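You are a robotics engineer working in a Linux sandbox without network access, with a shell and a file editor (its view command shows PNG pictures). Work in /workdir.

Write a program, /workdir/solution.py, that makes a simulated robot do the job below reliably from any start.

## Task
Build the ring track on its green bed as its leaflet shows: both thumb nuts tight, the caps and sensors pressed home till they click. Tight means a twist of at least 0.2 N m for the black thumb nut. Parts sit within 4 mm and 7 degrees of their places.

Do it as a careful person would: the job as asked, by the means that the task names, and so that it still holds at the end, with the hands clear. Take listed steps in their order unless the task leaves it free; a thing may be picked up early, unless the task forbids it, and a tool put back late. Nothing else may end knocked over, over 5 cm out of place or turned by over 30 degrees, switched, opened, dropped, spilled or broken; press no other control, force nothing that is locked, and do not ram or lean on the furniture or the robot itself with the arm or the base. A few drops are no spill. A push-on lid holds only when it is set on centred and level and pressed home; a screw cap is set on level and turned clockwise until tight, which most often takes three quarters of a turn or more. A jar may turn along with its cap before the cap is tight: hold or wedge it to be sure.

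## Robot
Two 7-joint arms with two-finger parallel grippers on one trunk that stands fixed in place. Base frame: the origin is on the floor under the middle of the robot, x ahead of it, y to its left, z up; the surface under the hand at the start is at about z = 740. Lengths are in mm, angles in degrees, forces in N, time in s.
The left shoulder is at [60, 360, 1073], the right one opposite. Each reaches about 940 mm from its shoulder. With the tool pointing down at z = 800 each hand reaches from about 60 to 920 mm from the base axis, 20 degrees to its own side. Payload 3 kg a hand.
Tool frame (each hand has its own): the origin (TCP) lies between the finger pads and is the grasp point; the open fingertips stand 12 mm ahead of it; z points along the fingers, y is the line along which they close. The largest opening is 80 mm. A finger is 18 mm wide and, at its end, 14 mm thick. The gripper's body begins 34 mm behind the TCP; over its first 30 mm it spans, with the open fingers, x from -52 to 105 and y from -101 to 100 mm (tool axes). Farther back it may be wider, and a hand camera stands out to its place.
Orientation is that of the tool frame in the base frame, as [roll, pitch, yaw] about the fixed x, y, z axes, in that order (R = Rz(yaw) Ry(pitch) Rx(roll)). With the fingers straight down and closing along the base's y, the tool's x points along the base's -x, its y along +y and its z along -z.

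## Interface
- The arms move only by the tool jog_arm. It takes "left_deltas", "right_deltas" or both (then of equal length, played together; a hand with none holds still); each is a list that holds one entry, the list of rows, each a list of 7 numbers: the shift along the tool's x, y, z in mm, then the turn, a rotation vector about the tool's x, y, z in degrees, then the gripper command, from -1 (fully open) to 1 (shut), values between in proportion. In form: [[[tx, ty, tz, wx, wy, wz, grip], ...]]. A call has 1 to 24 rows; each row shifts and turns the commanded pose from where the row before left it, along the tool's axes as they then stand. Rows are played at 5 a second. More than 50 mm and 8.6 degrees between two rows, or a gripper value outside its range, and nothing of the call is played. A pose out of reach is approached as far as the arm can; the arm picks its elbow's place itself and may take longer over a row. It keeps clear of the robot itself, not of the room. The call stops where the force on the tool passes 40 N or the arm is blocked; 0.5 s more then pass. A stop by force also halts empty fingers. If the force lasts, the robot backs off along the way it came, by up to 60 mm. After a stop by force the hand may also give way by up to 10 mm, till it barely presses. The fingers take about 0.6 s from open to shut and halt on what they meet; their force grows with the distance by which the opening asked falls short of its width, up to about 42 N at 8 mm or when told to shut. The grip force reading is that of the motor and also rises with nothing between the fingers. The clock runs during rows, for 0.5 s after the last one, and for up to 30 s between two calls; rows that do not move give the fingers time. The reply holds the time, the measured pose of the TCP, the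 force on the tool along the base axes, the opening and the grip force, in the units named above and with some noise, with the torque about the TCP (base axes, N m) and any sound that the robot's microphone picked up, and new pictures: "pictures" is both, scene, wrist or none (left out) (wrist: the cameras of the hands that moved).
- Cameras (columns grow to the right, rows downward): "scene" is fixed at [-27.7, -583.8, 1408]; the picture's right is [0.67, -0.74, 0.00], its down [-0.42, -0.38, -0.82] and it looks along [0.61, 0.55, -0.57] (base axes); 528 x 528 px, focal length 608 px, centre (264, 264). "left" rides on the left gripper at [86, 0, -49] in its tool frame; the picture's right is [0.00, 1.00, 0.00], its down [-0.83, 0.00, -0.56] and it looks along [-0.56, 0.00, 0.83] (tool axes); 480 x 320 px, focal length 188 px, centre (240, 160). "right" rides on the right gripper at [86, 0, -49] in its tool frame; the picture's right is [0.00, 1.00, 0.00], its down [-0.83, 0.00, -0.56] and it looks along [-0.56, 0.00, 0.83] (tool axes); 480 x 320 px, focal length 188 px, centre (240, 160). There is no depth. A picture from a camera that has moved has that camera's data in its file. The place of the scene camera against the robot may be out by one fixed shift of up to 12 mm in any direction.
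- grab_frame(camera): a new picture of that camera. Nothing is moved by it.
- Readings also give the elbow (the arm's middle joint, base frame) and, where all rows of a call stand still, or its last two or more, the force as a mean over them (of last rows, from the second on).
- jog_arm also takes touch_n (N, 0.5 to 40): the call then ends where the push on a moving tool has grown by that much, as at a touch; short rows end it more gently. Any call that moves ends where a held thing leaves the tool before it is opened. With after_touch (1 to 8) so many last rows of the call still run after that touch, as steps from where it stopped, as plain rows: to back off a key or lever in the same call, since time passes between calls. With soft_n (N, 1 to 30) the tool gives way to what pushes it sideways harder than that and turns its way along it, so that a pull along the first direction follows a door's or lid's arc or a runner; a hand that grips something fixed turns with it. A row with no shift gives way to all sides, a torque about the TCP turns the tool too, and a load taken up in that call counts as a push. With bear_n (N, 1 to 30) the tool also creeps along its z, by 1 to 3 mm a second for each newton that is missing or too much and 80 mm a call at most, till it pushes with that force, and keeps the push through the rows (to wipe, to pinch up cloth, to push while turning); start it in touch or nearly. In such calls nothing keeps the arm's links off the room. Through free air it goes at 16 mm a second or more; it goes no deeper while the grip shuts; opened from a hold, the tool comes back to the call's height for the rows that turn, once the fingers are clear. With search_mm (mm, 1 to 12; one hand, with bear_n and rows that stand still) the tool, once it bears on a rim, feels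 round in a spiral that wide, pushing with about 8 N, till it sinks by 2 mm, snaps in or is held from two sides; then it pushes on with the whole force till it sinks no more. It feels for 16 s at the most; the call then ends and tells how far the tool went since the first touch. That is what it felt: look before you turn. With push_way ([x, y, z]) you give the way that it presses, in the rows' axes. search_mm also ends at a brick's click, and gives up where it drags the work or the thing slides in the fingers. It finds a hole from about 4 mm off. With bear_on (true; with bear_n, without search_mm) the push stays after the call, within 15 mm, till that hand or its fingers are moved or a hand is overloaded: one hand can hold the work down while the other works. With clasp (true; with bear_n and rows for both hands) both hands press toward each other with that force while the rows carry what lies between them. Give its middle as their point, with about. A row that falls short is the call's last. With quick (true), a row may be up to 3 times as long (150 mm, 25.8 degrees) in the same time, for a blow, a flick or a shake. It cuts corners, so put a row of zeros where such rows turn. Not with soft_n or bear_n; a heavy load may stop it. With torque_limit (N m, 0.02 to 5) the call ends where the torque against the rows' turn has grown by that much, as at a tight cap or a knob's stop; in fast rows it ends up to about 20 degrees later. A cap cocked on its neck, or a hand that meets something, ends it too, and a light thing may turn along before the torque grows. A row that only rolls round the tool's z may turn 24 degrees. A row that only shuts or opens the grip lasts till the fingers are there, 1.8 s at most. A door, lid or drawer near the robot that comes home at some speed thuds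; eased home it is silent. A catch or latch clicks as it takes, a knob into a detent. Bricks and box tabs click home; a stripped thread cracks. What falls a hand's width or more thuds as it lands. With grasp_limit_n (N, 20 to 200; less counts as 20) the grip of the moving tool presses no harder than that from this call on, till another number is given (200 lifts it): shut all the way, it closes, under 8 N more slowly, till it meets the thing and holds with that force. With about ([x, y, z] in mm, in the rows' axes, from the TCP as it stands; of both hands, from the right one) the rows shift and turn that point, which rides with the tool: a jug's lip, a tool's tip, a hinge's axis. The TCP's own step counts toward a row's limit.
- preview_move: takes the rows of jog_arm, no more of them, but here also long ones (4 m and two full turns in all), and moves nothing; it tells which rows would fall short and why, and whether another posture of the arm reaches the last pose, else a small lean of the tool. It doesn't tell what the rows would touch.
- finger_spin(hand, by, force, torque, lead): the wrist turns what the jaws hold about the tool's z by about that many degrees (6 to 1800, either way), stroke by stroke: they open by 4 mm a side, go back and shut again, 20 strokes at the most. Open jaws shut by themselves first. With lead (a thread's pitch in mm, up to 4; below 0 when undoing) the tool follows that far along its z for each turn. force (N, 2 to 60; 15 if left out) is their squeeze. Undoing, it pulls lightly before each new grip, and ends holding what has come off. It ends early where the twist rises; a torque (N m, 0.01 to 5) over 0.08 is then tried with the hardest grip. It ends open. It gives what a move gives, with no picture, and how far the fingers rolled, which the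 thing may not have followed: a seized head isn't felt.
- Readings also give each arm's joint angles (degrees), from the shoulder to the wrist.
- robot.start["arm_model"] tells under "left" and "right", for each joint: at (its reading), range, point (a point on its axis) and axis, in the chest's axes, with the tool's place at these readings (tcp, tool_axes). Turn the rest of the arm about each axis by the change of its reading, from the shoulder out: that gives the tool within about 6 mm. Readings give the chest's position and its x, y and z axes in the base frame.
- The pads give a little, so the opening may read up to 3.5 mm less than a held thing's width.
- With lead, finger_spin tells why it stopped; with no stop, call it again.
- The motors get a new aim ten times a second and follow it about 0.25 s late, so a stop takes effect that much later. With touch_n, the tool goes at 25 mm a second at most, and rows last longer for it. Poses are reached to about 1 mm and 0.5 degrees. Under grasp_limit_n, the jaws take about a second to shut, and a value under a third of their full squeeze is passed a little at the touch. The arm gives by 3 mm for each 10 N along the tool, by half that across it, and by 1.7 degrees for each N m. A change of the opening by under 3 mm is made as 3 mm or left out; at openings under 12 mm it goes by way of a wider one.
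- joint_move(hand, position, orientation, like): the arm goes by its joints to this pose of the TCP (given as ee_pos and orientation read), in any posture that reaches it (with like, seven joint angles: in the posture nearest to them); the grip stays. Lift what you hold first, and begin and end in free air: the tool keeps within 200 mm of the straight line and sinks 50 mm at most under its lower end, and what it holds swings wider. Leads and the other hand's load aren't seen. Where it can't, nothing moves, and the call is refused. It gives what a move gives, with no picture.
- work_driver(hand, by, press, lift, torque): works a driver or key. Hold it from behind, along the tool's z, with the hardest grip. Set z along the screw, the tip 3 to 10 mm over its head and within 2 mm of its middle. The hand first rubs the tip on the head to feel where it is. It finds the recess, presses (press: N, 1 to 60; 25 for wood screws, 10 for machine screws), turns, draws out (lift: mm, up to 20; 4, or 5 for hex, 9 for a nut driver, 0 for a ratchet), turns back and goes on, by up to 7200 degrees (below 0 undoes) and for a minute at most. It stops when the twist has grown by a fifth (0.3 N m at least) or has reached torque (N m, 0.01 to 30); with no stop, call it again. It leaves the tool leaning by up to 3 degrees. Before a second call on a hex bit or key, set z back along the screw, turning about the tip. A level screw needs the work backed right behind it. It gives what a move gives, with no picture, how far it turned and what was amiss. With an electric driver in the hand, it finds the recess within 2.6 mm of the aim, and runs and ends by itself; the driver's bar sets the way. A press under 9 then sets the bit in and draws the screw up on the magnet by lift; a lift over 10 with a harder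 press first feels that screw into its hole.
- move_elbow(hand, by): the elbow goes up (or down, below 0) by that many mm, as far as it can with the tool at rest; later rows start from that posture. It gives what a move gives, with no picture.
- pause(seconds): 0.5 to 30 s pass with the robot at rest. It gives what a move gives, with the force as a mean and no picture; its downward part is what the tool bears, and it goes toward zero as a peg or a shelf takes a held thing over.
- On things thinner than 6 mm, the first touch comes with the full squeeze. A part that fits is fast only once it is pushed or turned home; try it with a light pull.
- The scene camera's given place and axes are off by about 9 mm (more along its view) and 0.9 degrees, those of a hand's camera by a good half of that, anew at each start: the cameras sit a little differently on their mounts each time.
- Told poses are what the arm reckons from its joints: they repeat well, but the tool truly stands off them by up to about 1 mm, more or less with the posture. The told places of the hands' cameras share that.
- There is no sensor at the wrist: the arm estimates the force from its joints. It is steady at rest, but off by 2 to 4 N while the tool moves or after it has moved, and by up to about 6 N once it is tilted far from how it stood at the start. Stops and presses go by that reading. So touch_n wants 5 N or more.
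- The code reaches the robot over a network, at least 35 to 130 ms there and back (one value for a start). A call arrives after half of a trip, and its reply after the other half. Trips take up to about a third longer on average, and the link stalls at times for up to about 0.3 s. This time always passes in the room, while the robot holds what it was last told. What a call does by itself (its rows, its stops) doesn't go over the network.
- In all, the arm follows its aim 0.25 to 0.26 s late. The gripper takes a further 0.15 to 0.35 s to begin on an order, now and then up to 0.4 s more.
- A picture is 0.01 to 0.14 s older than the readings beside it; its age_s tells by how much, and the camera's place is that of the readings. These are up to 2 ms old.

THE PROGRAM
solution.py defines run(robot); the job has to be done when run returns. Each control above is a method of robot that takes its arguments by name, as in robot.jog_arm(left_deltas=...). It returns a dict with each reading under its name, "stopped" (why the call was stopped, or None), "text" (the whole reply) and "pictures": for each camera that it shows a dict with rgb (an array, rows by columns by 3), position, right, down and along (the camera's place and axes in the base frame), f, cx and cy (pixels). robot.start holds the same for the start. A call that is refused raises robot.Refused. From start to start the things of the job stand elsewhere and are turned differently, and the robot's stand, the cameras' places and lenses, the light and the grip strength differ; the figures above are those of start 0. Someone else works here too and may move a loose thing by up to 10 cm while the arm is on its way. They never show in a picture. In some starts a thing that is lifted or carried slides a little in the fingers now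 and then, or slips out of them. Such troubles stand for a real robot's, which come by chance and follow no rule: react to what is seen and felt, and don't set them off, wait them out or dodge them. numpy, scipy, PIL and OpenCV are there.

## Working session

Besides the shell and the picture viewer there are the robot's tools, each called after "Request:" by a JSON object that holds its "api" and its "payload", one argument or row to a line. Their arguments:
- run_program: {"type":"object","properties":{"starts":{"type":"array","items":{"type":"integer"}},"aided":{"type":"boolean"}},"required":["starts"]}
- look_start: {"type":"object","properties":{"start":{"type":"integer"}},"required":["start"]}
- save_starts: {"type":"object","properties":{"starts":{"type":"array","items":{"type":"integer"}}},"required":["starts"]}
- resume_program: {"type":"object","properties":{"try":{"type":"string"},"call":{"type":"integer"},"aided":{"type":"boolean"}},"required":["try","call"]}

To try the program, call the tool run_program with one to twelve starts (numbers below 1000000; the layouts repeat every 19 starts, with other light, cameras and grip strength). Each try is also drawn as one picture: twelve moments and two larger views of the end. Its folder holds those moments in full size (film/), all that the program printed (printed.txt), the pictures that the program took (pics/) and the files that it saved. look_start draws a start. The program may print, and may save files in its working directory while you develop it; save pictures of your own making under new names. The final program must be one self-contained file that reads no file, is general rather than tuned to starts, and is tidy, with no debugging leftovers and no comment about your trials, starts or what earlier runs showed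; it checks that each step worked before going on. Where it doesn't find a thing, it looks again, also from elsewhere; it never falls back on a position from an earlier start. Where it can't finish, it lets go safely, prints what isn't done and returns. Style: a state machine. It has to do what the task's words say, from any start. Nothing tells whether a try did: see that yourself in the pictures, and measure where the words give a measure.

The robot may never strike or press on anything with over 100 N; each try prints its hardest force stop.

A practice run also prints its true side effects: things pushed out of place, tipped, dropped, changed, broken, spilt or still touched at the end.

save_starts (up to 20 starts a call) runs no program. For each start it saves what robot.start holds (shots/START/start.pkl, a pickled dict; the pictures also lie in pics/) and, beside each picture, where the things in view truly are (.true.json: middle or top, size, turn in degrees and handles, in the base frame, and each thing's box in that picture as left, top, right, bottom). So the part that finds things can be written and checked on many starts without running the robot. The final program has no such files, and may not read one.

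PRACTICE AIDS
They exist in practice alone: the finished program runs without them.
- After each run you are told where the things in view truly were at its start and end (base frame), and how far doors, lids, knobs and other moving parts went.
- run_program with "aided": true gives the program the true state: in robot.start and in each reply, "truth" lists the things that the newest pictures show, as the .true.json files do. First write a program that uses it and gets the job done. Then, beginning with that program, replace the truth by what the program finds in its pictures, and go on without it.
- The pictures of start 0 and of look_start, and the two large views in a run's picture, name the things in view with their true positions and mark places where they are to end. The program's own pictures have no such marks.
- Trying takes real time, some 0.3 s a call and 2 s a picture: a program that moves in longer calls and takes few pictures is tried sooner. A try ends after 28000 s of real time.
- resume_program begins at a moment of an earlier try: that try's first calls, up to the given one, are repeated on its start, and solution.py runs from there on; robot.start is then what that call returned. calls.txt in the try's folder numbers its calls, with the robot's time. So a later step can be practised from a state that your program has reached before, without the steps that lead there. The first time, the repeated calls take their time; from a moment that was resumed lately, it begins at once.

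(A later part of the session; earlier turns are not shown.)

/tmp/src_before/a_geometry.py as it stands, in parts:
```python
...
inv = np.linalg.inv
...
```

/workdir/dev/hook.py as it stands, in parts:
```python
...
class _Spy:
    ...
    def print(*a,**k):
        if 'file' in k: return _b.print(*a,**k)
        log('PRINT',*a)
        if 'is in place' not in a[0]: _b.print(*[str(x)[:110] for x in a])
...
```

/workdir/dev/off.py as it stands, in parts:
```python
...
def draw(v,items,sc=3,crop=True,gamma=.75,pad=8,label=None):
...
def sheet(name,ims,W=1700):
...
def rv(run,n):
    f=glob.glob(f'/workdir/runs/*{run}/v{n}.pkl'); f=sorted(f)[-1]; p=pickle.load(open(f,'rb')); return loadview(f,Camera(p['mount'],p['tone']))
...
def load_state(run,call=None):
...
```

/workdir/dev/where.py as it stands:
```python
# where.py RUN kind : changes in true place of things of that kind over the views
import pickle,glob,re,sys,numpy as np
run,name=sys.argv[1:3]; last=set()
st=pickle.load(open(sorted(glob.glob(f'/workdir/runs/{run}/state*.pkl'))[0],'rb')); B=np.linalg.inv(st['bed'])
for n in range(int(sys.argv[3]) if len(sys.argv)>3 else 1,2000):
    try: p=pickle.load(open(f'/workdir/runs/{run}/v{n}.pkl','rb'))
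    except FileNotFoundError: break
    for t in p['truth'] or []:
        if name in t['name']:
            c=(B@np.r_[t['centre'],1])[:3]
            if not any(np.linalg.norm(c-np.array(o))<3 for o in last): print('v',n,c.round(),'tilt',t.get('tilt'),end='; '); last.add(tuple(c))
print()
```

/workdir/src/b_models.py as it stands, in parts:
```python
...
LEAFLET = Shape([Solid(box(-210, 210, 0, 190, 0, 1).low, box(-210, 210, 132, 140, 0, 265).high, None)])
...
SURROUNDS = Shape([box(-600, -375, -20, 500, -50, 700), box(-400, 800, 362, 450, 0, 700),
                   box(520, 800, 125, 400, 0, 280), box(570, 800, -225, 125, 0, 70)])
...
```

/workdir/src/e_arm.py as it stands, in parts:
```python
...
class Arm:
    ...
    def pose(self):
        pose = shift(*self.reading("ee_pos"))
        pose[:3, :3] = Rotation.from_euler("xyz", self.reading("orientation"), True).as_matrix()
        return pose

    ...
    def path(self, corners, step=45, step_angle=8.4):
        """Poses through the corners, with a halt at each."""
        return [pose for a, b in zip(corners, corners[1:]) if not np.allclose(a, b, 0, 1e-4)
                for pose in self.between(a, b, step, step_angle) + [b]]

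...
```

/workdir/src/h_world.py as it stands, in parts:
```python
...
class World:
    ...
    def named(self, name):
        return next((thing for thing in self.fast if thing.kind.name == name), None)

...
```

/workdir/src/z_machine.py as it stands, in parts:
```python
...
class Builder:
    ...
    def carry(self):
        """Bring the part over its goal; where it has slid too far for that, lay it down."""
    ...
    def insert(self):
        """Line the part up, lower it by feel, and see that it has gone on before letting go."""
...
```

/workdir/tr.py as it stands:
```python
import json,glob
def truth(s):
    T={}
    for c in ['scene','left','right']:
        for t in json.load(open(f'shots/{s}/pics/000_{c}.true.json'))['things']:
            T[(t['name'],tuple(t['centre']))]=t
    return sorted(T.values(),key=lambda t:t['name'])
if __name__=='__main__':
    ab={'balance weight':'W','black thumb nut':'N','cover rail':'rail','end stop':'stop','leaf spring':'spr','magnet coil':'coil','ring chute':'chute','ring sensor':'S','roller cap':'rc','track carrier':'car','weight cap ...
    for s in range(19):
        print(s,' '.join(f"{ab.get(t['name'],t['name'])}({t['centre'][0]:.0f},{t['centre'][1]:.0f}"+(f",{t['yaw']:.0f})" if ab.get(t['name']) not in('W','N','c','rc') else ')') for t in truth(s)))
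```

```bash
cd /workdir && python dev/brief.py 038 | cut -c1-1500; grep -c "joi " runs/038*/log.txt; python - <<'E'
import numpy as np, glob
for d in sorted(glob.glob('runs/038_start*/joints.txt')):
    J=np.loadtxt(d); o=[]
    for s in(1,0):
        R=J[J[:,1]==s]
        if len(R): o.append(f"j3>40: {np.mean(abs(R[:,10])>40):.2f} >90: {np.mean(abs(R[:,10])>90):.2f} maxj1 {abs(R[:,8]).max():.0f} maxj5 {abs(R[:,12]).max():.0f}")
    print(d.split('/')[1],' | '.join(o))
E
```

```text
038_start161 stop [117 -61 7] ASIDE to [310 -110] right cost 6.2 | SLIP @carry coil call 59 | found stop[315 -113 7] tilt0 | sensor [-91 116 8] ASIDE to [-93.5 -100 ] left cost 13.7 | found sensor[-110 -101 8] tilt90 | SLIP @lift left weight call 179 | found weight[77 71 9] tilt0 | spins 990 890 281! 1000 890 256! 

038_start166 sensor [-136 95 8] ASIDE to [84.3 -188.2] left cost 16.0 | found sensor[70 -180 8] tilt90 | cap [-19 75 6] ASIDE to [-170 10] left cost 26.1 | grasp->search coil call 84 | found cap[-24 66 6] tilt0 | sensor [88 140 8] ASIDE to [234.3 -151.8] right cost 23.3 | found sensor[221 -161 8] tilt90 | cap [-24 66 6] ASIDE to [-170 10] left cost 14.5 | found cap[-169 12 6] tilt0 | approach->search carrier call 320 | found chute[-251 -86 10] tilt0 | nut [343 32 9] ASIDE to [-40 -160] right cost 4.6 | found nut[-40 -158 9] tilt0 | stop [224 62 7] ASIDE to [300 10] right cost 5.3 | found stop[299 12 7] tilt0 | spins 1120 890 135! 1010 890 235! 

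038_start167 approach->search rail call 270 | found rail[-251 44 4] tilt0 | sensor [-9 -140 8] ASIDE to [-8.3 -145.7] right cost 9.1 | found sensor[-3 -159 8] tilt90 | spins 1130 900 111! 1010 900 262! 

038_start168 sensor [155 121 8] ASIDE to [108.2 -95.7] right cost 13.2 | found sensor[106 -108 8] tilt90 | SLIP @carry coil call 81 | found coil[267 15 20] tilt0 | SLIP @carry right spring call 152 | found spring[133 -25 1] tilt90 | spring [133 -25 1] ASIDE to [180.6 -163 ] left cost 17.7 | found spring[212 -179 1] tilt90 | spring [212 -179 1] final left cost 26.3 UNREACH | SLIP @carry right weight call 244 | found weight[185 136 9] tilt0 | approach->search chute call 360 | found chute[-222 -102 10] tilt0 | spins 1130 900 111! 1010 900 255! 

038_start169 approach->search left spring call 77 | found spring[180 -23 40] tilt2 | SLIP @lift carrier call 238 | found carrier[-166 -6 27] tilt0 | insert: 35 is not a number from 1 to 30 @insert right sensor call 428 | insert right sensor call 442 | insert: 35 is not a number from 1 to 30 @insert right sensor call 442 | insert right sensor call 454 | found sensor[301 -56 8] tilt90 | insert right sensor call 480 | spins 1000 900 256! 1130 900 117! 

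038_start170 sensor [315 -132 8] final left cost 15.4 UNREACH | sensor [-132 30 8] ASIDE to [-210 -3.5] left cost 18.6 | found sensor[-208 -21 8] tilt90 | spins 1010 900 235! 1020 900 209! 

038_start171 sensor [-49 64 8] ASIDE to [-51.7 -125.7] right cost 15.2 | found sensor[-63 -140 8] tilt90 | carrier [-75 113 27] ASIDE to [40 -180] left cost 6.2 | found carrier[40 -180 27] tilt0 | approach->search chute call 287 | found chute[-278 127 10] tilt0 | choose->search chute call 293 | found chute[-278 127 10] tilt0 | choose->search chute call 299 | found chute[-278 128 10] tilt0 | Giving up: too many tries to find a way to take the chute @choose chute call 305 | Not done: chute, rail, left nut, right nut, stop, left sensor, right sensor @finish chute call 305 | spins 

038_start172 survey missing ['cap'] | survey->search coil call 55 | found cap[276 -58 6] tilt0 | carrier [-139 21 27] ASIDE to [-30 -150] left cost 4.9 | found carrier[-29 -150 27] tilt0 | sensor [-105 -44 8] ASIDE to [-195.7 -158.2] left cost 15.5 | SLIP @lift coil call 113 | found sensor[-94 -47 8] tilt90 | sensor [-94 -47 8] ASIDE to [-195.7 -158.2] left cost 15.3 | found sensor[-201 -143 8] tilt90 | SLIP @carry left sensor call 467 | found sensor[79 42 26] tilt0 | sensor [79 42 26] ASIDE to [282 -3.8] right cost 31.8 | approach->search right sensor call 513 | found missing ['sensor'] | search->search right sensor call 522 | found missing ['sensor'] | choose->search right sensor call 548 | found sensor[-270 165 8] tilt90 | sensor [-270 165 8] ASIDE to [-213.5 -140 ] left cost 13.7 | found sensor[-229 -153 8] tilt90 | spins 1140 900 87! 1140 900 87! 

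runs/038_start161/log.txt:0
runs/038_start166/log.txt:2
runs/038_start167/log.txt:3
runs/038_start168/log.txt:4
runs/038_start169/log.txt:2
runs/038_start170/log.txt:2
runs/038_start171/log.txt:0
runs/038_start172/log.txt:12
038_start161 j3>40: 0.00 >90: 0.00 maxj1 56 maxj5 67 | j3>40: 0.00 >90: 0.00 maxj1 57 maxj5 76
038_start166 j3>40: 0.00 >90: 0.00 maxj1 64 maxj5 50 | j3>40: 0.01 >90: 0.00 maxj1 65 maxj5 70
038_start167 j3>40: 0.06 >90: 0.00 maxj1 58 maxj5 44 | j3>40: 0.10 >90: 0.01 maxj1 149 maxj5 46
038_start168 j3>40: 0.07 >90: 0.00 maxj1 79 maxj5 68 | j3>40: 0.01 >90: 0.00 maxj1 52 maxj5 37
038_start169 j3>40: 0.02 >90: 0.00 maxj1 50 maxj5 37 | j3>40: 0.04 >90: 0.00 maxj1 163 maxj5 60
038_start170 j3>40: 0.00 >90: 0.00 maxj1 86 maxj5 65 | j3>40: 0.07 >90: 0.00 maxj1 115 maxj5 67
038_start171 j3>40: 0.00 >90: 0.00 maxj1 59 maxj5 23 | j3>40: 0.00 >90: 0.00 maxj1 36 maxj5 40
038_start172 j3>40: 0.03 >90: 0.00 maxj1 74 maxj5 79 | j3>40: 0.09 >90: 0.00 maxj1 106 maxj5 69
```

```bash
cd /workdir && n=$(grep -n "35 is not" runs/038_start169/log.txt | head -1 | cut -d: -f1); sed -n "$((n-22)),$((n+62))p" runs/038_start169/log.txt | grep -v "   view" | cut -c1-220
```

```text
STATE carry right sensor call 425
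   #426 jog r t981 [ 609.6 -333.8  792.6] F [ 1.6 -0.8 -0.8] w 14.4
inhand 0.59 [-0.6 -0.3  1.   0.1 -0.3 -0.1] true [-0. -0. 13.] tilt 87 err [ 0.  0. -1.]
   #427 jog r t987 [ 633.5 -114.6  908.2] F [ 0.5 -2.   2.4] w 14.4
   #428 jog r t989 [636.6 -99.5 907.1] F [ 1.  -1.8  2.4] w 14.4
STATE insert right sensor call 428
   #429 jog r t990 [636.5 -99.2 907.8] F [ 0.7 -1.3  2.6] w 14.4
inhand 0.52 [ 0.5  0.1  0.5 -0.1 -6.5  0.1] true [-0.  0. 13.] tilt 3 err [-1. -1.  0.]
   #430 jog r t991 [636.3 -98.8 895.7] F [ 1.6 -0.9  1.1] w 14.4
   #431 jog r t992 [636.4 -99.  895.7] F [ 1.6 -0.8  1. ] w 14.4
inhand 0.63 [-0.1 -0.1  0.   0.   0.3  0. ] true [-0.  0. 13.] tilt 4 err [-1. -1.  0.]
base rail 0.00 [ 0. -0.  0.  0.  0.  0.]
seat [635.7 -99.1 880.3] shift [0. 0. 0.]
   #432 jog r t995 [635.7 -99.1 887.1] F [ 0.5 -1.1  2.1] w 14.4 touch_n=6 stopped in row 9 (right hand): TOUCH
   #433 jog r t997 [635.9 -99.  887.1] F [-0.5 -1.1  7. ] w 14.4 bear_n=8
   #434 jog r t1013 [635.7 -99.2 883.4] F [ 2.9  1.5 10.7] w 14.8 bear_n=10 search_mm=3 the right tool went since the first touch: [-0.3, 0.0, -3.6]
   #435 jog r t1016 [635.8 -99.8 882.7] F [ 1.4 -0.8 15.3] w 14.8 bear_n=15
   #436 jog r t1018 [635.7 -93.6 875.8] F [ 1.8  2.6 21.2] w 14.8 bear_n=23
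   #437 jog r t1020 [636.2 -93.6 875.4] F [-1.7 -2.4 33.3] w 14.8 bear_n=30
PRINT insert: 35 is not a number from 1 to 30
STATE recover right sensor call 438
   #439 jog r t1021 [636.5 -93.2 875.1] F [-1.4 -3.1 33.3] w 14.8
   #440 jog r t1022 [634.1 -92.6 882.5] F [ 1.2 -1.   2.2] w 14.8
STATE carry right sensor call 440
   #441 jog r t1023 [634.1 -92.5 882.8] F [ 1.2 -1.1  2. ] w 14.8
inhand 0.34 [ 0. -0.  0.  0.  0.  0.] true [-1.  0.  7.] tilt 45 err [ 0. -0.  6.]
   #442 jog r t1025 [635.9 -98.9 908.3] F [ 1.  -0.5  1.6] w 14.8
STATE insert right sensor call 442
   #443 jog r t1025 [635.8 -98.8 908.2] F [ 0.9 -0.5  1.6] w 14.8
inhand 0.18 [-0.  0.  0.  0.  0.  0.] true [-1. -0.  7.] tilt 45 err [ 0. -0.  6.]
   #444 jog r t1027 [636.2 -98.9 895.5] F [ 1.1 -1.1  3. ] w 14.8
   #445 jog r t1028 [636.2 -98.9 895.4] F [ 1.1 -1.1  3.1] w 14.8
inhand 0.30 [ 0.  0.  0. -0.  0. -0.] true [-1.  0.  7.] tilt 45 err [-0. -0.  6.]
base rail 0.00 [ 0. -0.  0.  0.  0.  0.]
seat [635.7 -99.1 880.3] shift [0. 0. 0.]
   #446 jog r t1031 [635.6 -98.5 881.7] F [ 1.6 -0.7  4.3] w 14.8 touch_n=6 stopped in row 12 (right hand): TOUCH
   #447 jog r t1033 [636.5 -98.6 881.7] F [-0.4 -2.7 13.8] w 14.8 bear_n=15
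   #448 jog r t1035 [637.  -94.6 876.9] F [-2.  -4.6 21.5] w 14.8 bear_n=23
   #449 jog r t1038 [637.3 -95.2 875.8] F [-4.3 -8.2 28.8] w 14.8 bear_n=30
PRINT insert: 35 is not a number from 1 to 30
STATE recover right sensor call 450
   #451 jog r t1039 [637.3 -95.1 875.8] F [-4.4 -8.1 28.9] w 14.8
   #452 jog r t1040 [635.7 -92.  884.8] F [ 1.7 -0.5  2.3] w 14.8
STATE carry right sensor call 452
   #453 jog r t1041 [635.7 -92.  885. ] F [ 1.6 -0.6  2.2] w 14.8
inhand 0.34 [ 0.  0.  0. -0.  0.  0.] true [-1. -0.  6.] tilt 65 err [0. 0. 7.]
   #454 jog r t1042 [635.4 -98.3 907.9] F [ 0.8 -1.2  1.8] w 14.8
STATE insert right sensor call 454
   #455 jog r t1043 [635.4 -98.3 907.7] F [ 0.9 -1.2  1.8] w 14.8
inhand 0.21 [-0. -0.  0.  0. -0. -0.] true [-2. -1.  6.] tilt 65 err [1. 0. 7.]
   #456 jog r t1049 [ 612.2 -324.2  789.8] F [0.8 2.2 1.5] w 14.8
   #457 jog r t1050 [ 612.4 -323.8  790.1] F [0.4 1.9 1.1] w 14.8
STATE set_down right sensor call 457
   #458 jog r t1051 [ 612.4 -323.8  790.2] F [0.4 1.9 1.1] w 14.8
inhand 0.10 [ 0. -0.  0. -0.  0.  0.] true [-1. -0.  6.] tilt 155 err [-0. -0.  7.]
   #459 jog r t1055 [ 611.7 -323.3  761.9] F [0.1 1.2 0.4] w 14.8 touch_n=6 stopped in row 19 (right hand): TOUCH
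   #460 jog r t1057 [ 611.8 -323.3  761.9] F [0.1 1.2 0.6] w 23.8
   #461 jog r t1058 [ 611.4 -323.3  802.2] F [ 1.4  1.1 -2. ] w 23.8
STATE search right sensor call 461
   #462 jog r t1061 [ 585.6 -259.4  920.2] F [ 2.  -1.3 -3.1] w 80.0
   #463 jog r t1062 [ 585.7 -259.6  920.1] F [ 2.1 -1.3 -3.1] w 80.0
   #464 jog r t1063 [ 585.8 -380.7  920. ] F [ 0.8 -0.9 -1.4] w 80.0
   #465 jog r t1064 [ 585.8 -380.4  920. ] F [ 0.8 -0.9 -1.3] w 80.0
   #466 jog r t1065 [ 675.7 -319.1  920.6] F [ 0.3 -0.9 -0.4] w 80.0
   #467 jog r t1066 [ 675.7 -318.9  920.5] F [ 0.6 -0.9 -0.5] w 80.0
follow sensor 0.11 [ 5.2 -3.4  0.   0.  -0.1 -0. ]
found sensor[301. -56.   8.] tilt90 missing [] clutter 2s
STATE choose right sensor call 467
plan sensor [301. -56.   8.] final right cost 14.2 leans 30 60 [ 8.6 -0.  24. ]  0s
STATE approach right sensor call 469
   #470 jog r t1074 [ 596.3 -314.6  832.1] F [ 0.9  0.8 -0.1] w 30.0
   #471 jog r t1075 [ 596.3 -314.5  832.2] F [ 0.9  0.7 -0.2] w 30.0
   #472 jog r t1076 [ 596.3 -314.5  832.1] F [ 0.9  0.7 -0.2] w 30.0
```

```bash
cd /workdir && grep -n "^plan sensor" runs/038_start169/log.txt; awk '/STATE insert right sensor call 480/{f=1} f' runs/038_start169/log.txt | grep -v "   view" | cut -c1-200 | head -24; cat dev/snaps.py | head -30; python dev/snaps.py 035 038 2>&1 | cut -c1-170 | grep -i sensor
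```

```text
760:plan sensor [278. -16.   8.] final right cost 16.8 leans 30 60 [-8.6  0.  24. ]  0s
808:plan sensor [317. -39.   8.] final right cost 19.3 leans 38 52 [-8.8 -0.  24. ]  0s
904:plan sensor [301. -56.   8.] final right cost 14.2 leans 30 60 [ 8.6 -0.  24. ]  0s
STATE insert right sensor call 480
   #481 jog r t1094 [638.5 -97.2 907. ] F [ 0.6 -0.7  2.9] w 14.8
inhand 0.89 [-0.3  0.1 -0.  -0.   0.2  0. ] true [-2. -0. 11.] tilt 1 err [-1.  0.  0.]
   #482 jog r t1096 [638.3 -97.  894.6] F [0.7 0.4 4.6] w 14.8
   #483 jog r t1097 [638.3 -97.  894.5] F [0.7 0.5 4.6] w 14.8
inhand 0.90 [ 0.6 -0.1 -0.4  0.   0.2 -0. ] true [-2. -0. 11.] tilt 0 err [ 0.  0. -0.]
base rail 0.86 [ 0.5  1.  -0.  -0.  -0.  -0. ]
seat [639.3 -97.4 879. ] shift [ 1.  -0.5 -0. ]
   #484 jog r t1100 [639.6 -97.2 879.3] F [-0.2  0.3  4.9] w 14.8 touch_n=6 stopped in row 12 (right hand): TOUCH
   #485 jog r t1102 [639.8 -96.8 879.2] F [-3.2 -3.1 13.8] w 14.8 bear_n=15
   #486 jog r t1104 [640.5 -96.3 879.5] F [-5.5 -5.7 21.3] w 14.8 bear_n=23
   #487 jog r t1107 [640.4 -95.4 878.5] F [-6.7 -7.1 28.1] w 14.8 bear_n=30 heard: snap
   #488 jog r t1109 [640.7 -95.7 878.6] F [0.3 0.2 3.4] w 23.8
   #489 jog r t1110 [639.4 -92.4 908. ] F [0.9 0.3 2.5] w 23.8
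STATE check right sensor call 489
   #490 jog r t1111 [639.5 -92.4 908. ] F [0.9 0.3 2.4] w 23.8
   #491 jog r t1112 [639.5 -92.4 933.8] F [1.3 0.2 1.7] w 60.1
   #492 jog r t1113 [639.5 -92.4 933.6] F [1.2 0.2 1.7] w 60.1
refine sensor 0.87 [0.4 0.6 1.4 0.  0.1 0. ]
PRINT The right sensor is in place.
STATE choose None call 492
STATE finish None call 492
   #493 jog r t1117 [504.5 -10.3 920.7] F [ 1.9 -0.7 -1.2] w 80.0
   #494 jog r t1118 [504.5 -10.4 920.6] F [ 1.9 -0.8 -1.2] w 80.0
import glob,re,sys,numpy as np
for d in sorted(sum((glob.glob(f'/workdir/runs/{a}*') for a in sys.argv[1:]),[])):
    st='';out=[];lean=''
    for l in open(d+'/log.txt'):
        if l.startswith('STATE'): st=l[6:].strip()
        if l.startswith('plan'): lean=re.search(r'leans \d+ (\d+)',l)[1]
        if l.startswith('seat'): seat=np.array(l.split('[')[1].split(']')[0].split(),float)
        m=re.match(r' +#(\d+) \w+ \w t(\d+) \[([^\]]*)\] F \[([^\]]*)\]',l)
        if m and 'snap' in l:
            p=np.array(m[3].split(),float)-seat; b=re.search(r'(bear|touch)_n=(\d+)',l)
            out.append(f"{st.split()[1][0]}{st.split()[2][:3]} {b and b[2]}{'s' if 'search' in l else ''}"+(f" L{lean} {p.round(1)}" if 'sensor' in st else ''))
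    print(d[-12:].replace('_start',' '),' | '.join(out))
```

```bash
cd /workdir && awk '/STATE carry left sensor call 467/{f=1} f' runs/038_start172/log.txt | grep -v "   view\|^   #" | cut -c1-200 | head -70; python dev/where.py 038_start172 "ring sensor" 150 | head -30
```

```text
STATE carry left sensor call 467
inhand 0.71 [-0.1  0.1 -0.3 -0.   0.8 -0. ] true [-5. -0. 13.] tilt 90 err [ 3.  0. -2.]
PRINT carry: the left arm was stopped: stopped in row 14 (left hand): the held thing left the tool; the commanded pose is now the measured one
STATE recover left sensor call 469
STATE search left sensor call 472
follow sensor 0.07 [-0.4  1.5  0.1 -0.  -0.2  0. ]
found sensor[79. 42. 26.] tilt0 missing [] clutter 5s
STATE choose left sensor call 480
plan sensor [359.  47.   8.] final right cost 20.8 leans 30 60 [ 8.6 -0.  24. ]  2s
STATE approach left sensor call 483
follow sensor 0.72 [ 0.  -1.  -0.4 -2.   0.   0. ]
follow sensor 0.69 [ 0.   0.1 -0.   0.2  0.   0. ]
STATE grasp left sensor call 488
STATE lift left sensor call 490
STATE carry left sensor call 491
inhand 0.59 [-1.7 -0.   1.8  0.  -0.3  0. ] true [ 1. -0. 11.] tilt 90 err [-1.  0.  2.]
STATE insert left sensor call 494
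inhand 0.30 [ 0. -0.  0.  0.  0.  0.] true [ 1.  0. 11.] tilt 1 err [-1. -0.  2.]
inhand 0.34 [ 0. -0.  0. -0.  0.  0.] true [ 1. -0. 11.] tilt 1 err [-1.  0.  2.]
base rail 0.16 [ 0.3 -0.7  0.1 -0.   0.   0. ]
seat [525.2 170.6 877.1] shift [0. 0. 0.]
STATE check left sensor call 502
refine sensor 0.37 [-0.7  1.4  0.2 -0.   0.  -0. ]
PRINT The left sensor is in place.
STATE choose right sensor call 505
plan sensor [79. 42. 26.] ASIDE to [282.   -3.8] right cost 31.8 leans 38 37 [-0.  0. 24.]  8s
STATE approach right sensor call 509
follow sensor 0.07 [-6.5  2.2 -0.7 -1.1  1.   0.1]
STATE search right sensor call 513
follow sensor 0.19 [ 0.5  1.1  0.   0.   0.1 -0. ]
found missing ['sensor'] clutter 3s
STATE search right sensor call 522
follow sensor 0.24 [-1.  -0.3  0.   0.  -0.1  0. ]
found missing ['sensor'] clutter 2s
STATE choose right sensor call 548
STATE search right sensor call 548
follow sensor 0.12 [-1.7 -5.1 -0.1  0.1  0.2  0. ]
found sensor[-270.  165.    8.] tilt90 missing [] clutter 2s
STATE choose right sensor call 570
plan sensor [-270.  165.    8.] ASIDE to [-213.5 -140. ] left cost 13.7 leans 10 18 [-7. -0. 18.]  4s
STATE approach right sensor call 573
follow sensor 0.60 [-0.   1.4  0.6  2.1  0.  -0. ]
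follow sensor 0.61 [-0.   0.1 -1.   0.5  0.  -0. ]
STATE grasp right sensor call 578
STATE lift right sensor call 580
STATE carry right sensor call 581
inhand 0.48 [-0.1  0.1  0.2 -0.   0.6  0. ] true [-5.  0.  7.] tilt 90 err [ 2. -0. -1.]
STATE set_down right sensor call 584
inhand 0.53 [ 0.1 -0.   0.1  0.  -0.7 -0. ] true [-4. -0.  7.] tilt 90 err [ 2.  0. -0.]
STATE search right sensor call 588
follow sensor 0.14 [-7.5 -4.  -0.1  0.  -0.1 -0. ]
found sensor[-229. -153.    8.] tilt90 missing [] clutter 4s
STATE choose right sensor call 594
plan sensor [-229. -153.    8.] final left cost 16.9 leans 30 60 [-8.6  0.  24. ]  0s
STATE approach right sensor call 596
follow sensor 0.55 [ 0.  -0.3  3.  -1.2  0.   0. ]
follow sensor 0.52 [ 0.1  0.   0.4  0.4 -0.  -0. ]
STATE grasp right sensor call 601
STATE lift right sensor call 603
STATE carry right sensor call 604
inhand 0.56 [-3.5  0.1  2.1 -0.   0.7  0. ] true [-5.  0. 13.] tilt 90 err [-1. -0.  1.]
STATE insert right sensor call 606
inhand 0.73 [ 0.4 -0.  -0.1 -0.   0.7 -0. ] true [-4.  1. 12.] tilt 1 err [-1. -1.  1.]
inhand 0.76 [-0.  -0.   0.1  0.   0.6 -0. ] true [-4. -0. 13.] tilt 1 err [-1.  0.  1.]
base rail 0.81 [ 0.1 -0.7 -0.   0.  -0.  -0.1]
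seat [535.1   1.5 882. ] shift [-0.8 -0.1 -0. ]
STATE check right sensor call 613
refine sensor 0.86 [-1.   0.7  2.9 -0.1 -0.1  0. ]
PRINT The right sensor is in place.
STATE choose None call 616
v 150 [359.  48.   8.] tilt 90; v 150 [-201. -142.    8.] tilt 90; v 160 [-200. -142.   43.] tilt 90; v 161 [-272.  167.    8.] tilt 90; v 166 [359.  47.  42.] tilt 90; v 167 [-79.  -9. 158.] tilt 1; v 168 [-78.  -9. 145.] tilt 1; v 169 [-77.  -9. 131.] tilt 0; v 197 [-273.  167.   43.] tilt 90; v 198 [-229. -140.   39.] tilt 90; v 199 [-230. -152.    8.] tilt 90; v 204 [-230. -152.   43.] tilt 90; v 205 [ 80.  -7. 160.] tilt 1; v 206 [ 80.  -8. 147.] tilt 1; v 207 [ 80.  -9. 131.] tilt 0; 
```

```bash
cd /workdir && cat dev/off.py && cat src/d_finder.py && tail -30 runs/038_start171/log.txt | cut -c1-160; grep -n -B3 "base rail 0.00" runs/038_start169/log.txt | head -5
```

```text
import os; os.environ['OMP_NUM_THREADS']='1'; os.environ['OPENBLAS_NUM_THREADS']='1'
import glob,pickle,sys,time,json
for f in sorted(glob.glob('/workdir/src/[a-y]_*.py')): exec(compile(open(f).read(),f,'exec'))
sys.path.insert(0,'/workdir'); os.chdir('/workdir')
from tr import truth
np.set_printoptions(suppress=True,linewidth=170,precision=2)
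MOUNT=np.eye(4); MOUNT[:3,:3]=Rotation.from_euler('xyz',[-34.2,0,90],degrees=True).as_matrix(); MOUNT[:3,3]=[86,0,-49]
def loadview(f,cam):
    p=pickle.load(open(f,'rb')); T=np.eye(4); T[:3,:3]=p['tR']; T[:3,3]=p['tp']; v=View(p,cam,T,p['w']); v.name=f.split('/')[-1][:-4]; v.truth=p.get('truth'); return v
def true_bed(s):
    sp=max([t for t in truth(s%19) if t['name']=='leaf spring'],key=lambda t:t['centre'][0]); return shift(sp['centre'][0]+22,sp['centre'][1]+180,740)@turn(z=-90)
def draw(v,items,sc=3,crop=True,gamma=.75,pad=8,label=None):
    im=(255*(v.rgb[:,:,::-1]/255.)**gamma).astype(np.uint8); im=cv2.resize(im,None,fx=sc,fy=sc,interpolation=cv2.INTER_CUBIC); U=[np.zeros((0,2))]
    for shape,T in items:
        i,u,n,w=v.edge_points(shape,inv(v.pose)@T); U.append(u)
        for q in (u+.5)*sc-.5: cv2.circle(im,tuple((q*16).astype(int)),8,(255,0,255),-1,cv2.LINE_AA,4)
    U=np.vstack(U)
    if crop and len(U):
        a=(np.maximum(U.min(0)-pad,0)*sc).astype(int); b=((U.max(0)+pad)*sc).astype(int); im=im[a[1]:b[1],a[0]:b[0]]
    im=np.ascontiguousarray(im[::-1,::-1]); cv2.putText(im,v.name if label is None else label,(3,12),0,.45,(0,0,255),1)
    return im
def sheet(name,ims,W=1700):
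    rows=[];cur=[]
    for im in ims:
        if cur and sum(c.shape[1] for c in cur)+im.shape[1]>W: rows.append(cur);cur=[]
        cur.append(im[:,:W])
    rows.append(cur); out=[]
    W=max(sum(c.shape[1] for c in r) for r in rows)
    for r in rows:
        h=max(c.shape[0] for c in r); r=np.hstack([cv2.copyMakeBorder(c,0,h-c.shape[0],0,0,0) for c in r]); out.append(cv2.copyMakeBorder(r,0,0,0,W-r.shape[1],0))
    cv2.imwrite(f'/workdir/v/{name}.png',np.vstack(out))
NAMES={'balance weight':'WEIGHT','black thumb nut':'NUT','cover rail':'RAIL','end stop':'STOP','magnet coil':'COIL','ring chute':'CHUTE','track carrier':'CARRIER','weight cap':'CAP','leaf spring':'SPRING','ring sensor':'SENSOR'}
def load006(s,pats=('s?_*','k?0')):
    cal=pickle.load(open('/workdir/dev/cal006.pkl','rb')); cams={k:Camera(cal[s,k][0],cal[s,k][2]) for k in 'lr'}
    fs=[f for p in pats for f in glob.glob(f'/workdir/runs/006_start{s}/{p}.pkl')]
    V=[loadview(f,cams[f.split('/')[-1][1]]) for f in sorted(fs)]
    return V,cal[s,'r'][1]
def rv(run,n):
    f=glob.glob(f'/workdir/runs/*{run}/v{n}.pkl'); f=sorted(f)[-1]; p=pickle.load(open(f,'rb')); return loadview(f,Camera(p['mount'],p['tone']))
def six(T): return np.r_[T[:3,3],turn_of(T)]
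class _R: pass
def load_state(run,call=None):
    fs=sorted(glob.glob(f'/workdir/runs/{run}/state*.pkl'),key=lambda f:int(re.findall(r'\d+',f)[-1]))
    f=[f for f in fs if call is None or int(re.findall(r'\d+',f)[-1])<=call][-1]; st=pickle.load(open(f,'rb'))
    r=_R(); r.start=pickle.load(open('shots/0/start.pkl','rb')); arms=[Arm(r,'left'),Arm(r,'right')]; w=World(st['bed']); steps=leaflet_steps()
    w.fast=[Thing(KINDS[k],T) for k,T in st['fast']]; w.loose=[Thing(KINDS[k],T) for k,T in st['loose']]
    w.clutter=[Thing(fixture('clutter',Shape([block(s[0],s[1],0,22)])),T) for s,T in st['clutter']]
    for i,a in enumerate(arms): a.bed=st['beds'][i]; a.camera=Camera(*st['cams'][i]); a.aim=st['aims'][i]; a.parked=st['parked'][i]
    w.tape=[Thing(KINDS['tape'],w.bed@shift(363,43))]
    for t,f in zip(w.loose,st.get('strayed',[])): t.strayed=f
    for s,d in zip(steps,st['done']): s.done=d
    return w,arms,steps,Planner(w,arms,steps)
# How far a part's pose may be out: shifts and turns along level axes that head the way it does.
ON_LEVEL = (4, 4, 0.3, 0.2, 0.2, 12)
EDGE_ON = (3, 0.1, 0.4, 0.2, 4, 2)
NEAR_SEAT = (3, 2, 0.4, 1, 4, 2)
ASKEW = (4, 4, 4, 10, 10, 12)
SEATED = (2, 2, 3, 1, 1, 1)
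IN_PLACE = (0.6, 0.6, 0.1, 0.05, 0.05, 0.2)


class Finder:
    """Finds parts in a few pictures. known are the things that may hide them or look like them."""

    def __init__(self, views, known):
        self.views, self.known = views, known
        self._evidence, self._hidden = {}, {}

    def evidence(self, view, paint):
        """Each pixel's word for (1) or against (-1) that paint; 0 where it can't tell."""
        if view not in self._hidden:
            self._hidden[view] = view.cover(bodies_of(self.known), 1)
        if (view, paint) not in self._evidence:
            alike = [pair for pair in bodies_of(self.known) if pair[0].paint in ALIKE.get(paint, ())
                     or pair[0].paint in (paint, None)]
            word = view.paint(paint) - (1 - view.paint(paint)) * (0.4 + 0.6 * view.paint("table"))
            word[~view.open | view.cover(alike, 1) | (self._hidden[view] & (word < 0))] = 0
            self._evidence[view, paint] = word
        return self._evidence[view, paint]

    def match(self, view, kind, pose, reach):
        """The word for a part at each shift of up to reach pixels, the most that it could be
        without a shift, and the part's area."""
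        to_camera, eye = inv(view.pose) @ pose, carry(inv(pose), view.pose[:3, 3])
        solids = [s for s in kind.shape.solids if not s.mark or s.normals[-1] @ eye > s.offsets[-1]]
        solids.sort(key=lambda s: (s.mark, round(carry(pose, s.middle)[2]), -norm(s.middle - eye)))
        outlines = [view.outline(solid, to_camera) for solid in solids]
        low = np.clip(np.vstack(outlines).min(0) - 6, 0, view.size - 2).astype(int)
        high = np.clip(np.vstack(outlines).max(0) + 7, low + 1, view.size).astype(int)
        paints = sorted({solid.paint for solid in solids})
        labels = np.zeros((high - low)[::-1], np.uint8)
        for solid, outline in zip(solids, outlines):
            cv2.fillConvexPoly(labels, np.round((outline - low) * 16).astype(np.int32),
                               paints.index(solid.paint) + 1, shift=4)
        rim = (cv2.dilate(labels, np.ones((7, 7), np.uint8)) > 0) & (labels == 0)
        total, most = 0, 0
        for index, paint in enumerate(paints):
            window = np.pad(self.evidence(view, paint), reach)[low[1]:high[1] + 2 * reach,
                                                               low[0]:high[0] + 2 * reach]
            mask = labels == index + 1
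            total = total + cv2.matchTemplate(window, mask.astype(np.float32), cv2.TM_CCORR)
            most += np.count_nonzero(window[reach:, reach:][:mask.shape[0], :mask.shape[1]][mask])
            if paint == kind.paint:
                total -= cv2.matchTemplate(np.maximum(window, 0), rim.astype(np.float32), cv2.TM_CCORR)
        return total, most, np.count_nonzero(labels)

    def best_views(self, kind, pose, count):
        """The nearest and steepest views of those that show most of a part."""
        worth = []
        for view in self.views:
            _, most, area = self.match(view, kind, pose, 0)
            pixels = view.project(carry(pose, kind.shape.corners))
            framed = ((pixels > 0) & (pixels < view.size)).all(1).mean()
            sight = view.pose[:3, 3] - pose[:3, 3]
            worth.append((framed + 0.1) * (most / (area + 1) * sight[2] / (sight @ sight)) ** 2)
        order = np.argsort(worth)[::-1][:count]
        return [self.views[i] for i in order if worth[i] >= 0.1 * max(worth)]

    def likeness(self, views, kind, pose):
        total, most, area = np.sum([(t.item(), m, a) for t, m, a in
                                    (self.match(view, kind, pose, 0) for view in views)], 0)
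        return total / (0.7 * most + 0.3 * area + 20)

    def misses(self, thing):
        """Whether the pictures give a good look at a thing's place, and show bare table there."""
        views = [view for view in self.views if norm(view.pose[:3, 3] - thing.middle) < 300]
        sums = np.array([(t.item(), m, a) for t, m, a in
                         (self.match(view, thing.kind, thing.pose, 0) for view in views)
                         if m > max(0.8 * a, 100)]).reshape(-1, 3).sum(0)
        return sums[0] < -0.85 * sums[1]

    def slide(self, view, kind, pose, millimetres):
        """Shift a part on its level to where the picture shows it best."""
        middle = carry(pose, kind.shape.middle)
        reach = math.ceil(millimetres * view.focal / norm(middle - view.pose[:3, 3]))
        _, best, _, where = cv2.minMaxLoc(self.match(view, kind, pose, reach)[0])
        moved = view.ground(view.project(middle) + where - reach, middle[2])
        return best, shift(*(moved - middle)) @ pose

    def screens(self, point):
        """The known bodies that may hide a part at that point."""
        return bodies_of(thing for thing in self.known if thing.kind.paint
                         and norm(thing.middle - point) < thing.kind.shape.radius + 100)

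    def refine(self, views, kind, pose, spread=ON_LEVEL, reaches=(4, 3, 2, 1.5)):
        """Lay a part on its edges. Returns how sure, and where."""
        middle = shift(*carry(pose, kind.shape.middle)) @ turn(z=heading(pose[:3, 0]))

        def at(x):
            return middle @ nudge(x) @ inv(middle) @ pose

        x, share = fit_edges([(view, kind.shape) for view in views],
                             lambda x: [inv(view.pose) @ at(x) for view in views],
                             spread, reaches, self.screens(middle[:3, 3]))
        return (share + self.likeness(views, kind, at(x))) / 2, at(x)

    def follow(self, kind, pose, spread):
        """Find a part again near that pose. Returns how sure, and where."""
        views, most = self.best_views(kind, pose, 3), 2 * np.array(spread[:3])
        axes = turn(z=heading(pose[:3, 0]))[:3, :3]
        by = (self.slide(views[0], kind, pose, most.max())[1] - pose)[:3, 3] @ axes
        slid = shift(*axes @ np.clip(by, -most, most)) @ pose
        return max((self.refine(views, kind, start, spread) for start in (pose, slid)), key=by_first)

    def in_hand(self, kind, held, taken, doubt):
        """A part's pose on the tool, after how sure that is. It was last held so, and first taken
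        so; that it has sunk, slid or swung since has to be surer by doubt."""
        view, to_camera = self.views[0], inv(self.views[0].camera.mount)
        screens = self.screens(carry(view.tool @ held, kind.shape.middle))
        down = unit(-view.tool[2, :3] * (1, 0, 1))

        def edge_length(pose):
            return view.edge_points(kind.shape, to_camera @ pose, screens)[3].sum() + 1

        def looks(pose):
            return self.likeness([view], kind, view.tool @ pose)

        def refined(start, cost=0.0):
            x, share = fit_edges([(view, kind.shape)], lambda x: [to_camera @ slip(*x) @ start],
                                 (2, 0.6, 1.5, 0.5, 0.5, 0.5), (4, 3, 2, 1.5), screens)
            pose = slip(*x) @ start
            share *= min(edge_length(pose) / edge_length(held), 1)
            return (2 * share + max(looks(pose), 0)) / 3 - cost, pose

        def slip(sink, slide, swing, across=0.0, roll=0.0, twist=0.0):
            by = sink * down + slide * np.cross((0, 1, 0), down) + (0, across, 0)
            return shift(*by) @ turn(roll, swing, twist)

        starts = [(slip(sink, slide, swing) @ held, abs(slide) / 40 + abs(swing) / 400)
                  for sink in (-5, -2.5, 0, 2.5, 5, 7.5, 10) for slide in (-4, 0, 4)
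                  for swing in (-24, -15, -7, 0, 7, 15, 24)]
        starts.sort(key=lambda start: start[1] - looks(start[0]))
        sure, pose = max(refined(held), refined(taken), key=by_first)
        other = max((refined(*start) for start in starts[:6]), key=by_first)
        if other[0] > max(sure + doubt, 0.38):
            return other
        return sure, pose if sure > 0.35 else held

    def spots(self, kind, grid):
        """Places on the grid's level where the pictures show that kind's paint."""
        lying = kind.lying(np.eye(4), kind.ways_up[0])
        corners = carry(lying, np.vstack([solid.corners for solid in kind.shape.solids
                                          if solid.paint == kind.paint]))
        words = [self.evidence(view, kind.paint) for view in self.views]
        shares = grid.gather(self.views, [np.maximum(word, 0) for word in words],
                             0.7 * corners[:, 2].max(), [word != 0 for word in words])
        if kind.long:
            score, spot = grid.best_rectangle(shares, *np.ptp(corners, axis=0)[:2], range(0, 180, 3))
            return [spot] if score > 0.2 else []
        blobs = blur(shares, 5 / grid.cell) - 0.7 * blur(shares, 25 / grid.cell)
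        peaks = (blobs > 0.15) & (blobs == ndimage.maximum_filter(blobs, int(30 / grid.cell)))
        cells = sorted(np.argwhere(peaks), key=lambda cell: -blobs[tuple(cell)])
        return [grid.place(column, row) for row, column in cells[:12]]

    def settle(self, kind, spot, ways_up):
        """The likeliest pose of such a part near the spot, after how sure that is."""
        best = (-1.0, None)
        for way_up in ways_up:
            level = [twin for twin in kind.twins if (way_up @ twin @ inv(way_up))[2, 2] > 0.999]
            yaws = (0, 180) if kind.long else range(0, 360 // len(level), 15)
            poses = [kind.lying(spot @ turn(z=yaw), way_up) for yaw in yaws]
            views = self.best_views(kind, poses[0], 3)
            tries = [self.slide(views[0], kind, pose, min(0.7 * kind.shape.radius, 24)) for pose in poses]
            tries.sort(key=by_first, reverse=True)
            for _, pose in tries[:2]:
                if self.likeness(views, kind, pose) > 0.1:
                    best = max(best, self.refine(views, kind, pose), key=by_first)
        return best

    def climb(self, views, kind, pose):
        """Shift and tip a part for as long as that makes it cover its paint better."""
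        best = self.likeness(views, kind, pose)
        sight = unit(carry(pose, kind.shape.middle) - views[0].pose[:3, 3])
        for size in (6, 6, 6, 3, 3, 1.5):
            angle = min(math.degrees(1.5 * size / kind.shape.radius), 4 * size)
            middle = shift(*kind.shape.middle)
            for sign, axis in itertools.product((1, -1), np.vstack([sight, np.eye(3)])):
                for other in (shift(*sign * size * axis) @ pose,
                              pose @ middle @ turn(*sign * angle * axis) @ inv(middle)):
                    best, pose = max((best, pose), (self.likeness(views, kind, other), other), key=by_first)
        return pose

    def lean(self, kind, pose):
        """The likeliest pose of a part that leans on something near that one, after how sure that is."""
        views = self.best_views(kind, pose, 3)
        sure, pose = self.refine(views, kind, self.climb(views, kind, pose), ASKEW, (5, 4, 3, 2, 1.5))
        leaning = Thing(kind, pose)
        stands = propped(leaning, self.known, 3) and leaning.corners[:, 2].min() > TABLE_Z - 5
        return sure - 0.05 if stands else -1.0, pose

    def settle_anyhow(self, kind, spot):
        """Like settle, for a part that may lie any way up, or lean on something."""
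        level = sorted((self.settle(kind, spot, [way_up]) for way_up in kind.ways_up), key=by_first)
        askew = [self.lean(kind, pose) for _, pose in level[-2:]
                 if pose is not None and propped(Thing(kind, pose), self.known, 12)]
        return max(level[-1:] + askew, key=by_first)

    def find(self, kinds, grids, strayed, enough):
        """The parts of these kinds that lie on the grids' levels, the surest first."""
        guesses, found = [], []
        for kind, grid in itertools.product(kinds, grids):
            for spot in self.spots(kind, grid):
                lying = Thing(kind, kind.lying(spot, kind.ways_up[0]))
                if not strayed:
                    guesses.append((*self.settle(kind, spot, kind.ways_up[:1]), kind))
                elif grid is grids[0] or propped(lying, self.known, 5):
                    guesses.append((*self.settle_anyhow(kind, spot), kind))
        for sure, pose, kind in sorted(guesses, key=by_first, reverse=True):
            thing = Thing(kind, pose, strayed)
            if sure > enough and not any(overlap(thing, other) for other in found + self.known):
                found.append(thing)
        return found


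def propped(thing, others, distance):
    """Whether a thing comes that near to one of the others."""
    points = carry(thing.pose, thing.kind.shape.points[::2])
    return any(solid.distance(carry(inv(pose), points)).min() < distance
               for solid, pose in bodies_of(other for other in others if norm(other.middle - thing.middle)
                                            < other.kind.shape.radius + thing.kind.shape.radius + distance))


def overlap(a, b):
    """Whether two things can't both be where they are."""
    core = carry(a.pose, 0.7 * a.kind.shape.points[::5] + 0.3 * a.kind.shape.middle)
    core = carry(inv(b.pose), np.vstack([core, a.middle]))
    return (any(solid.distance(core).min() < -3 * a.kind.plate for solid in b.kind.shape.bodies)
            or a.kind is b.kind and norm(a.middle - b.middle) < 15)


def find_leaflet(views, bed):
    """The leaflet's pose, from the foot of the patch of table that it hides."""
    grid = Grid(bed, (-350, 40), (350, 300), 2)
    hidden = 1.0 - grid.shows(views, "table")
    x, y = np.meshgrid(np.arange(-230, 231, 2.0), np.arange(-60, 61, 2.0))
    best = (0.0, None)
    for yaw in range(-8, 9):
        along, back, _ = carry(turn(z=-yaw), np.stack([x, y, 0 * x], -1)).T
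        inside = (np.abs(along) < 210) & (back > 0) & (back < 20)
        rim = (np.abs(along) < 226) & (back > -16) & (back < 20) & ~inside
        kernel = (inside / inside.sum() - rim / rim.sum()).T
        _, score, _, cell = cv2.minMaxLoc(cv2.filter2D(hidden, -1, kernel))
        best = max(best, (score, grid.place(*cell, yaw)), key=by_first)
    return best[1] if best[0] > 0.3 else None


   view 107
   #296 jog l t478 [701.4 208.7 920.7] F [-0.6  1.5 -0.5] w 79.9
   #297 jog l t479 [701.4 208.7 920.7] F [-0.6  1.3 -0.4] w 79.9
   view 108
   #298 jog l t480 [790.6 209.4 920.4] F [-2.1  0.5  0.4] w 79.9
   #299 jog l t481 [790.7 209.3 920.9] F [-1.8  0.4  0.2] w 79.9
   view 109
follow chute 0.26 [ 0.1 -0.3 -0.  -0.2 -0.3  0.1]
found chute[-278.  127.   10.] tilt0 missing [] clutter 2s
STATE choose chute call 299
STATE choose chute call 299
STATE search chute call 299
   #300 jog l t489 [701.4 208.2 920.3] F [-0.9  0.9 -0.6] w 79.9
   #301 jog l t489 [701.6 208.1 920.3] F [-0.5  0.8 -0.5] w 79.9
   view 110
   #302 jog l t490 [701.5 208.1 920.2] F [-0.6  0.6 -0.5] w 79.9
   #303 jog l t491 [701.6 208.  920.3] F [-0.9  0.6 -0.5] w 79.9
   view 111
   #304 jog l t492 [791.4 207.6 920.3] F [-0.9  2.3  0. ] w 79.9
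   #305 jog l t493 [791.6 208.  920.7] F [-1.1  2.5  0.3] w 79.9
   view 112
follow chute 0.29 [ 0.3 -0.3  0.  -0.2 -0.5  0.1]
found chute[-278.  128.   10.] tilt0 missing [] clutter 2s
STATE choose chute call 305
PRINT Giving up: too many tries to find a way to take the chute
STATE finish chute call 305
   #306 jog l t500 [454.2 -10.  921.2] F [-0.3 -0.2  0.5] w 79.9
   #307 jog l t501 [454.4  -9.9 921.1] F [-0.5 -0.1  0.1] w 79.9
   view 113
PRINT Not done: chute, rail, left nut, right nut, stop, left sensor, right sensor
835-   #431 jog r t992 [636.4 -99.  895.7] F [ 1.6 -0.8  1. ] w 14.4
836-   view 149
837-inhand 0.63 [-0.1 -0.1  0.   0.   0.3  0. ] true [-0.  0. 13.] tilt 4 err [-1. -1.  0.]
838:base rail 0.00 [ 0. -0.  0.  0.  0.  0.]
--
```

```bash
cd /workdir && python - <<'E'
import sys; sys.path.insert(0,'dev')
from off import *
w,arms,steps,pl=load_state('038_start171')
ims=[]
for n in (14,15,106,107):
    v=rv('038_start171',n); print(n,carry(inv(w.bed),v.pose[:3,3]))
    ims.append(draw(v,[(SURROUNDS,w.bed),(LEAFLET,w.named('leaflet').pose)],sc=1.75,crop=False))
for n in (149,150):
    v=rv('038_start169',n); ims.append(draw(v,[],sc=1.75,crop=False))
sheet('a',ims)
E
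```

```text
14 [-218.24   -3.13  230.43]
15 [-218.22 -223.03  230.54]
106 [-254.64   35.79  230.28]
107 [-216.65   24.75  230.28]
```

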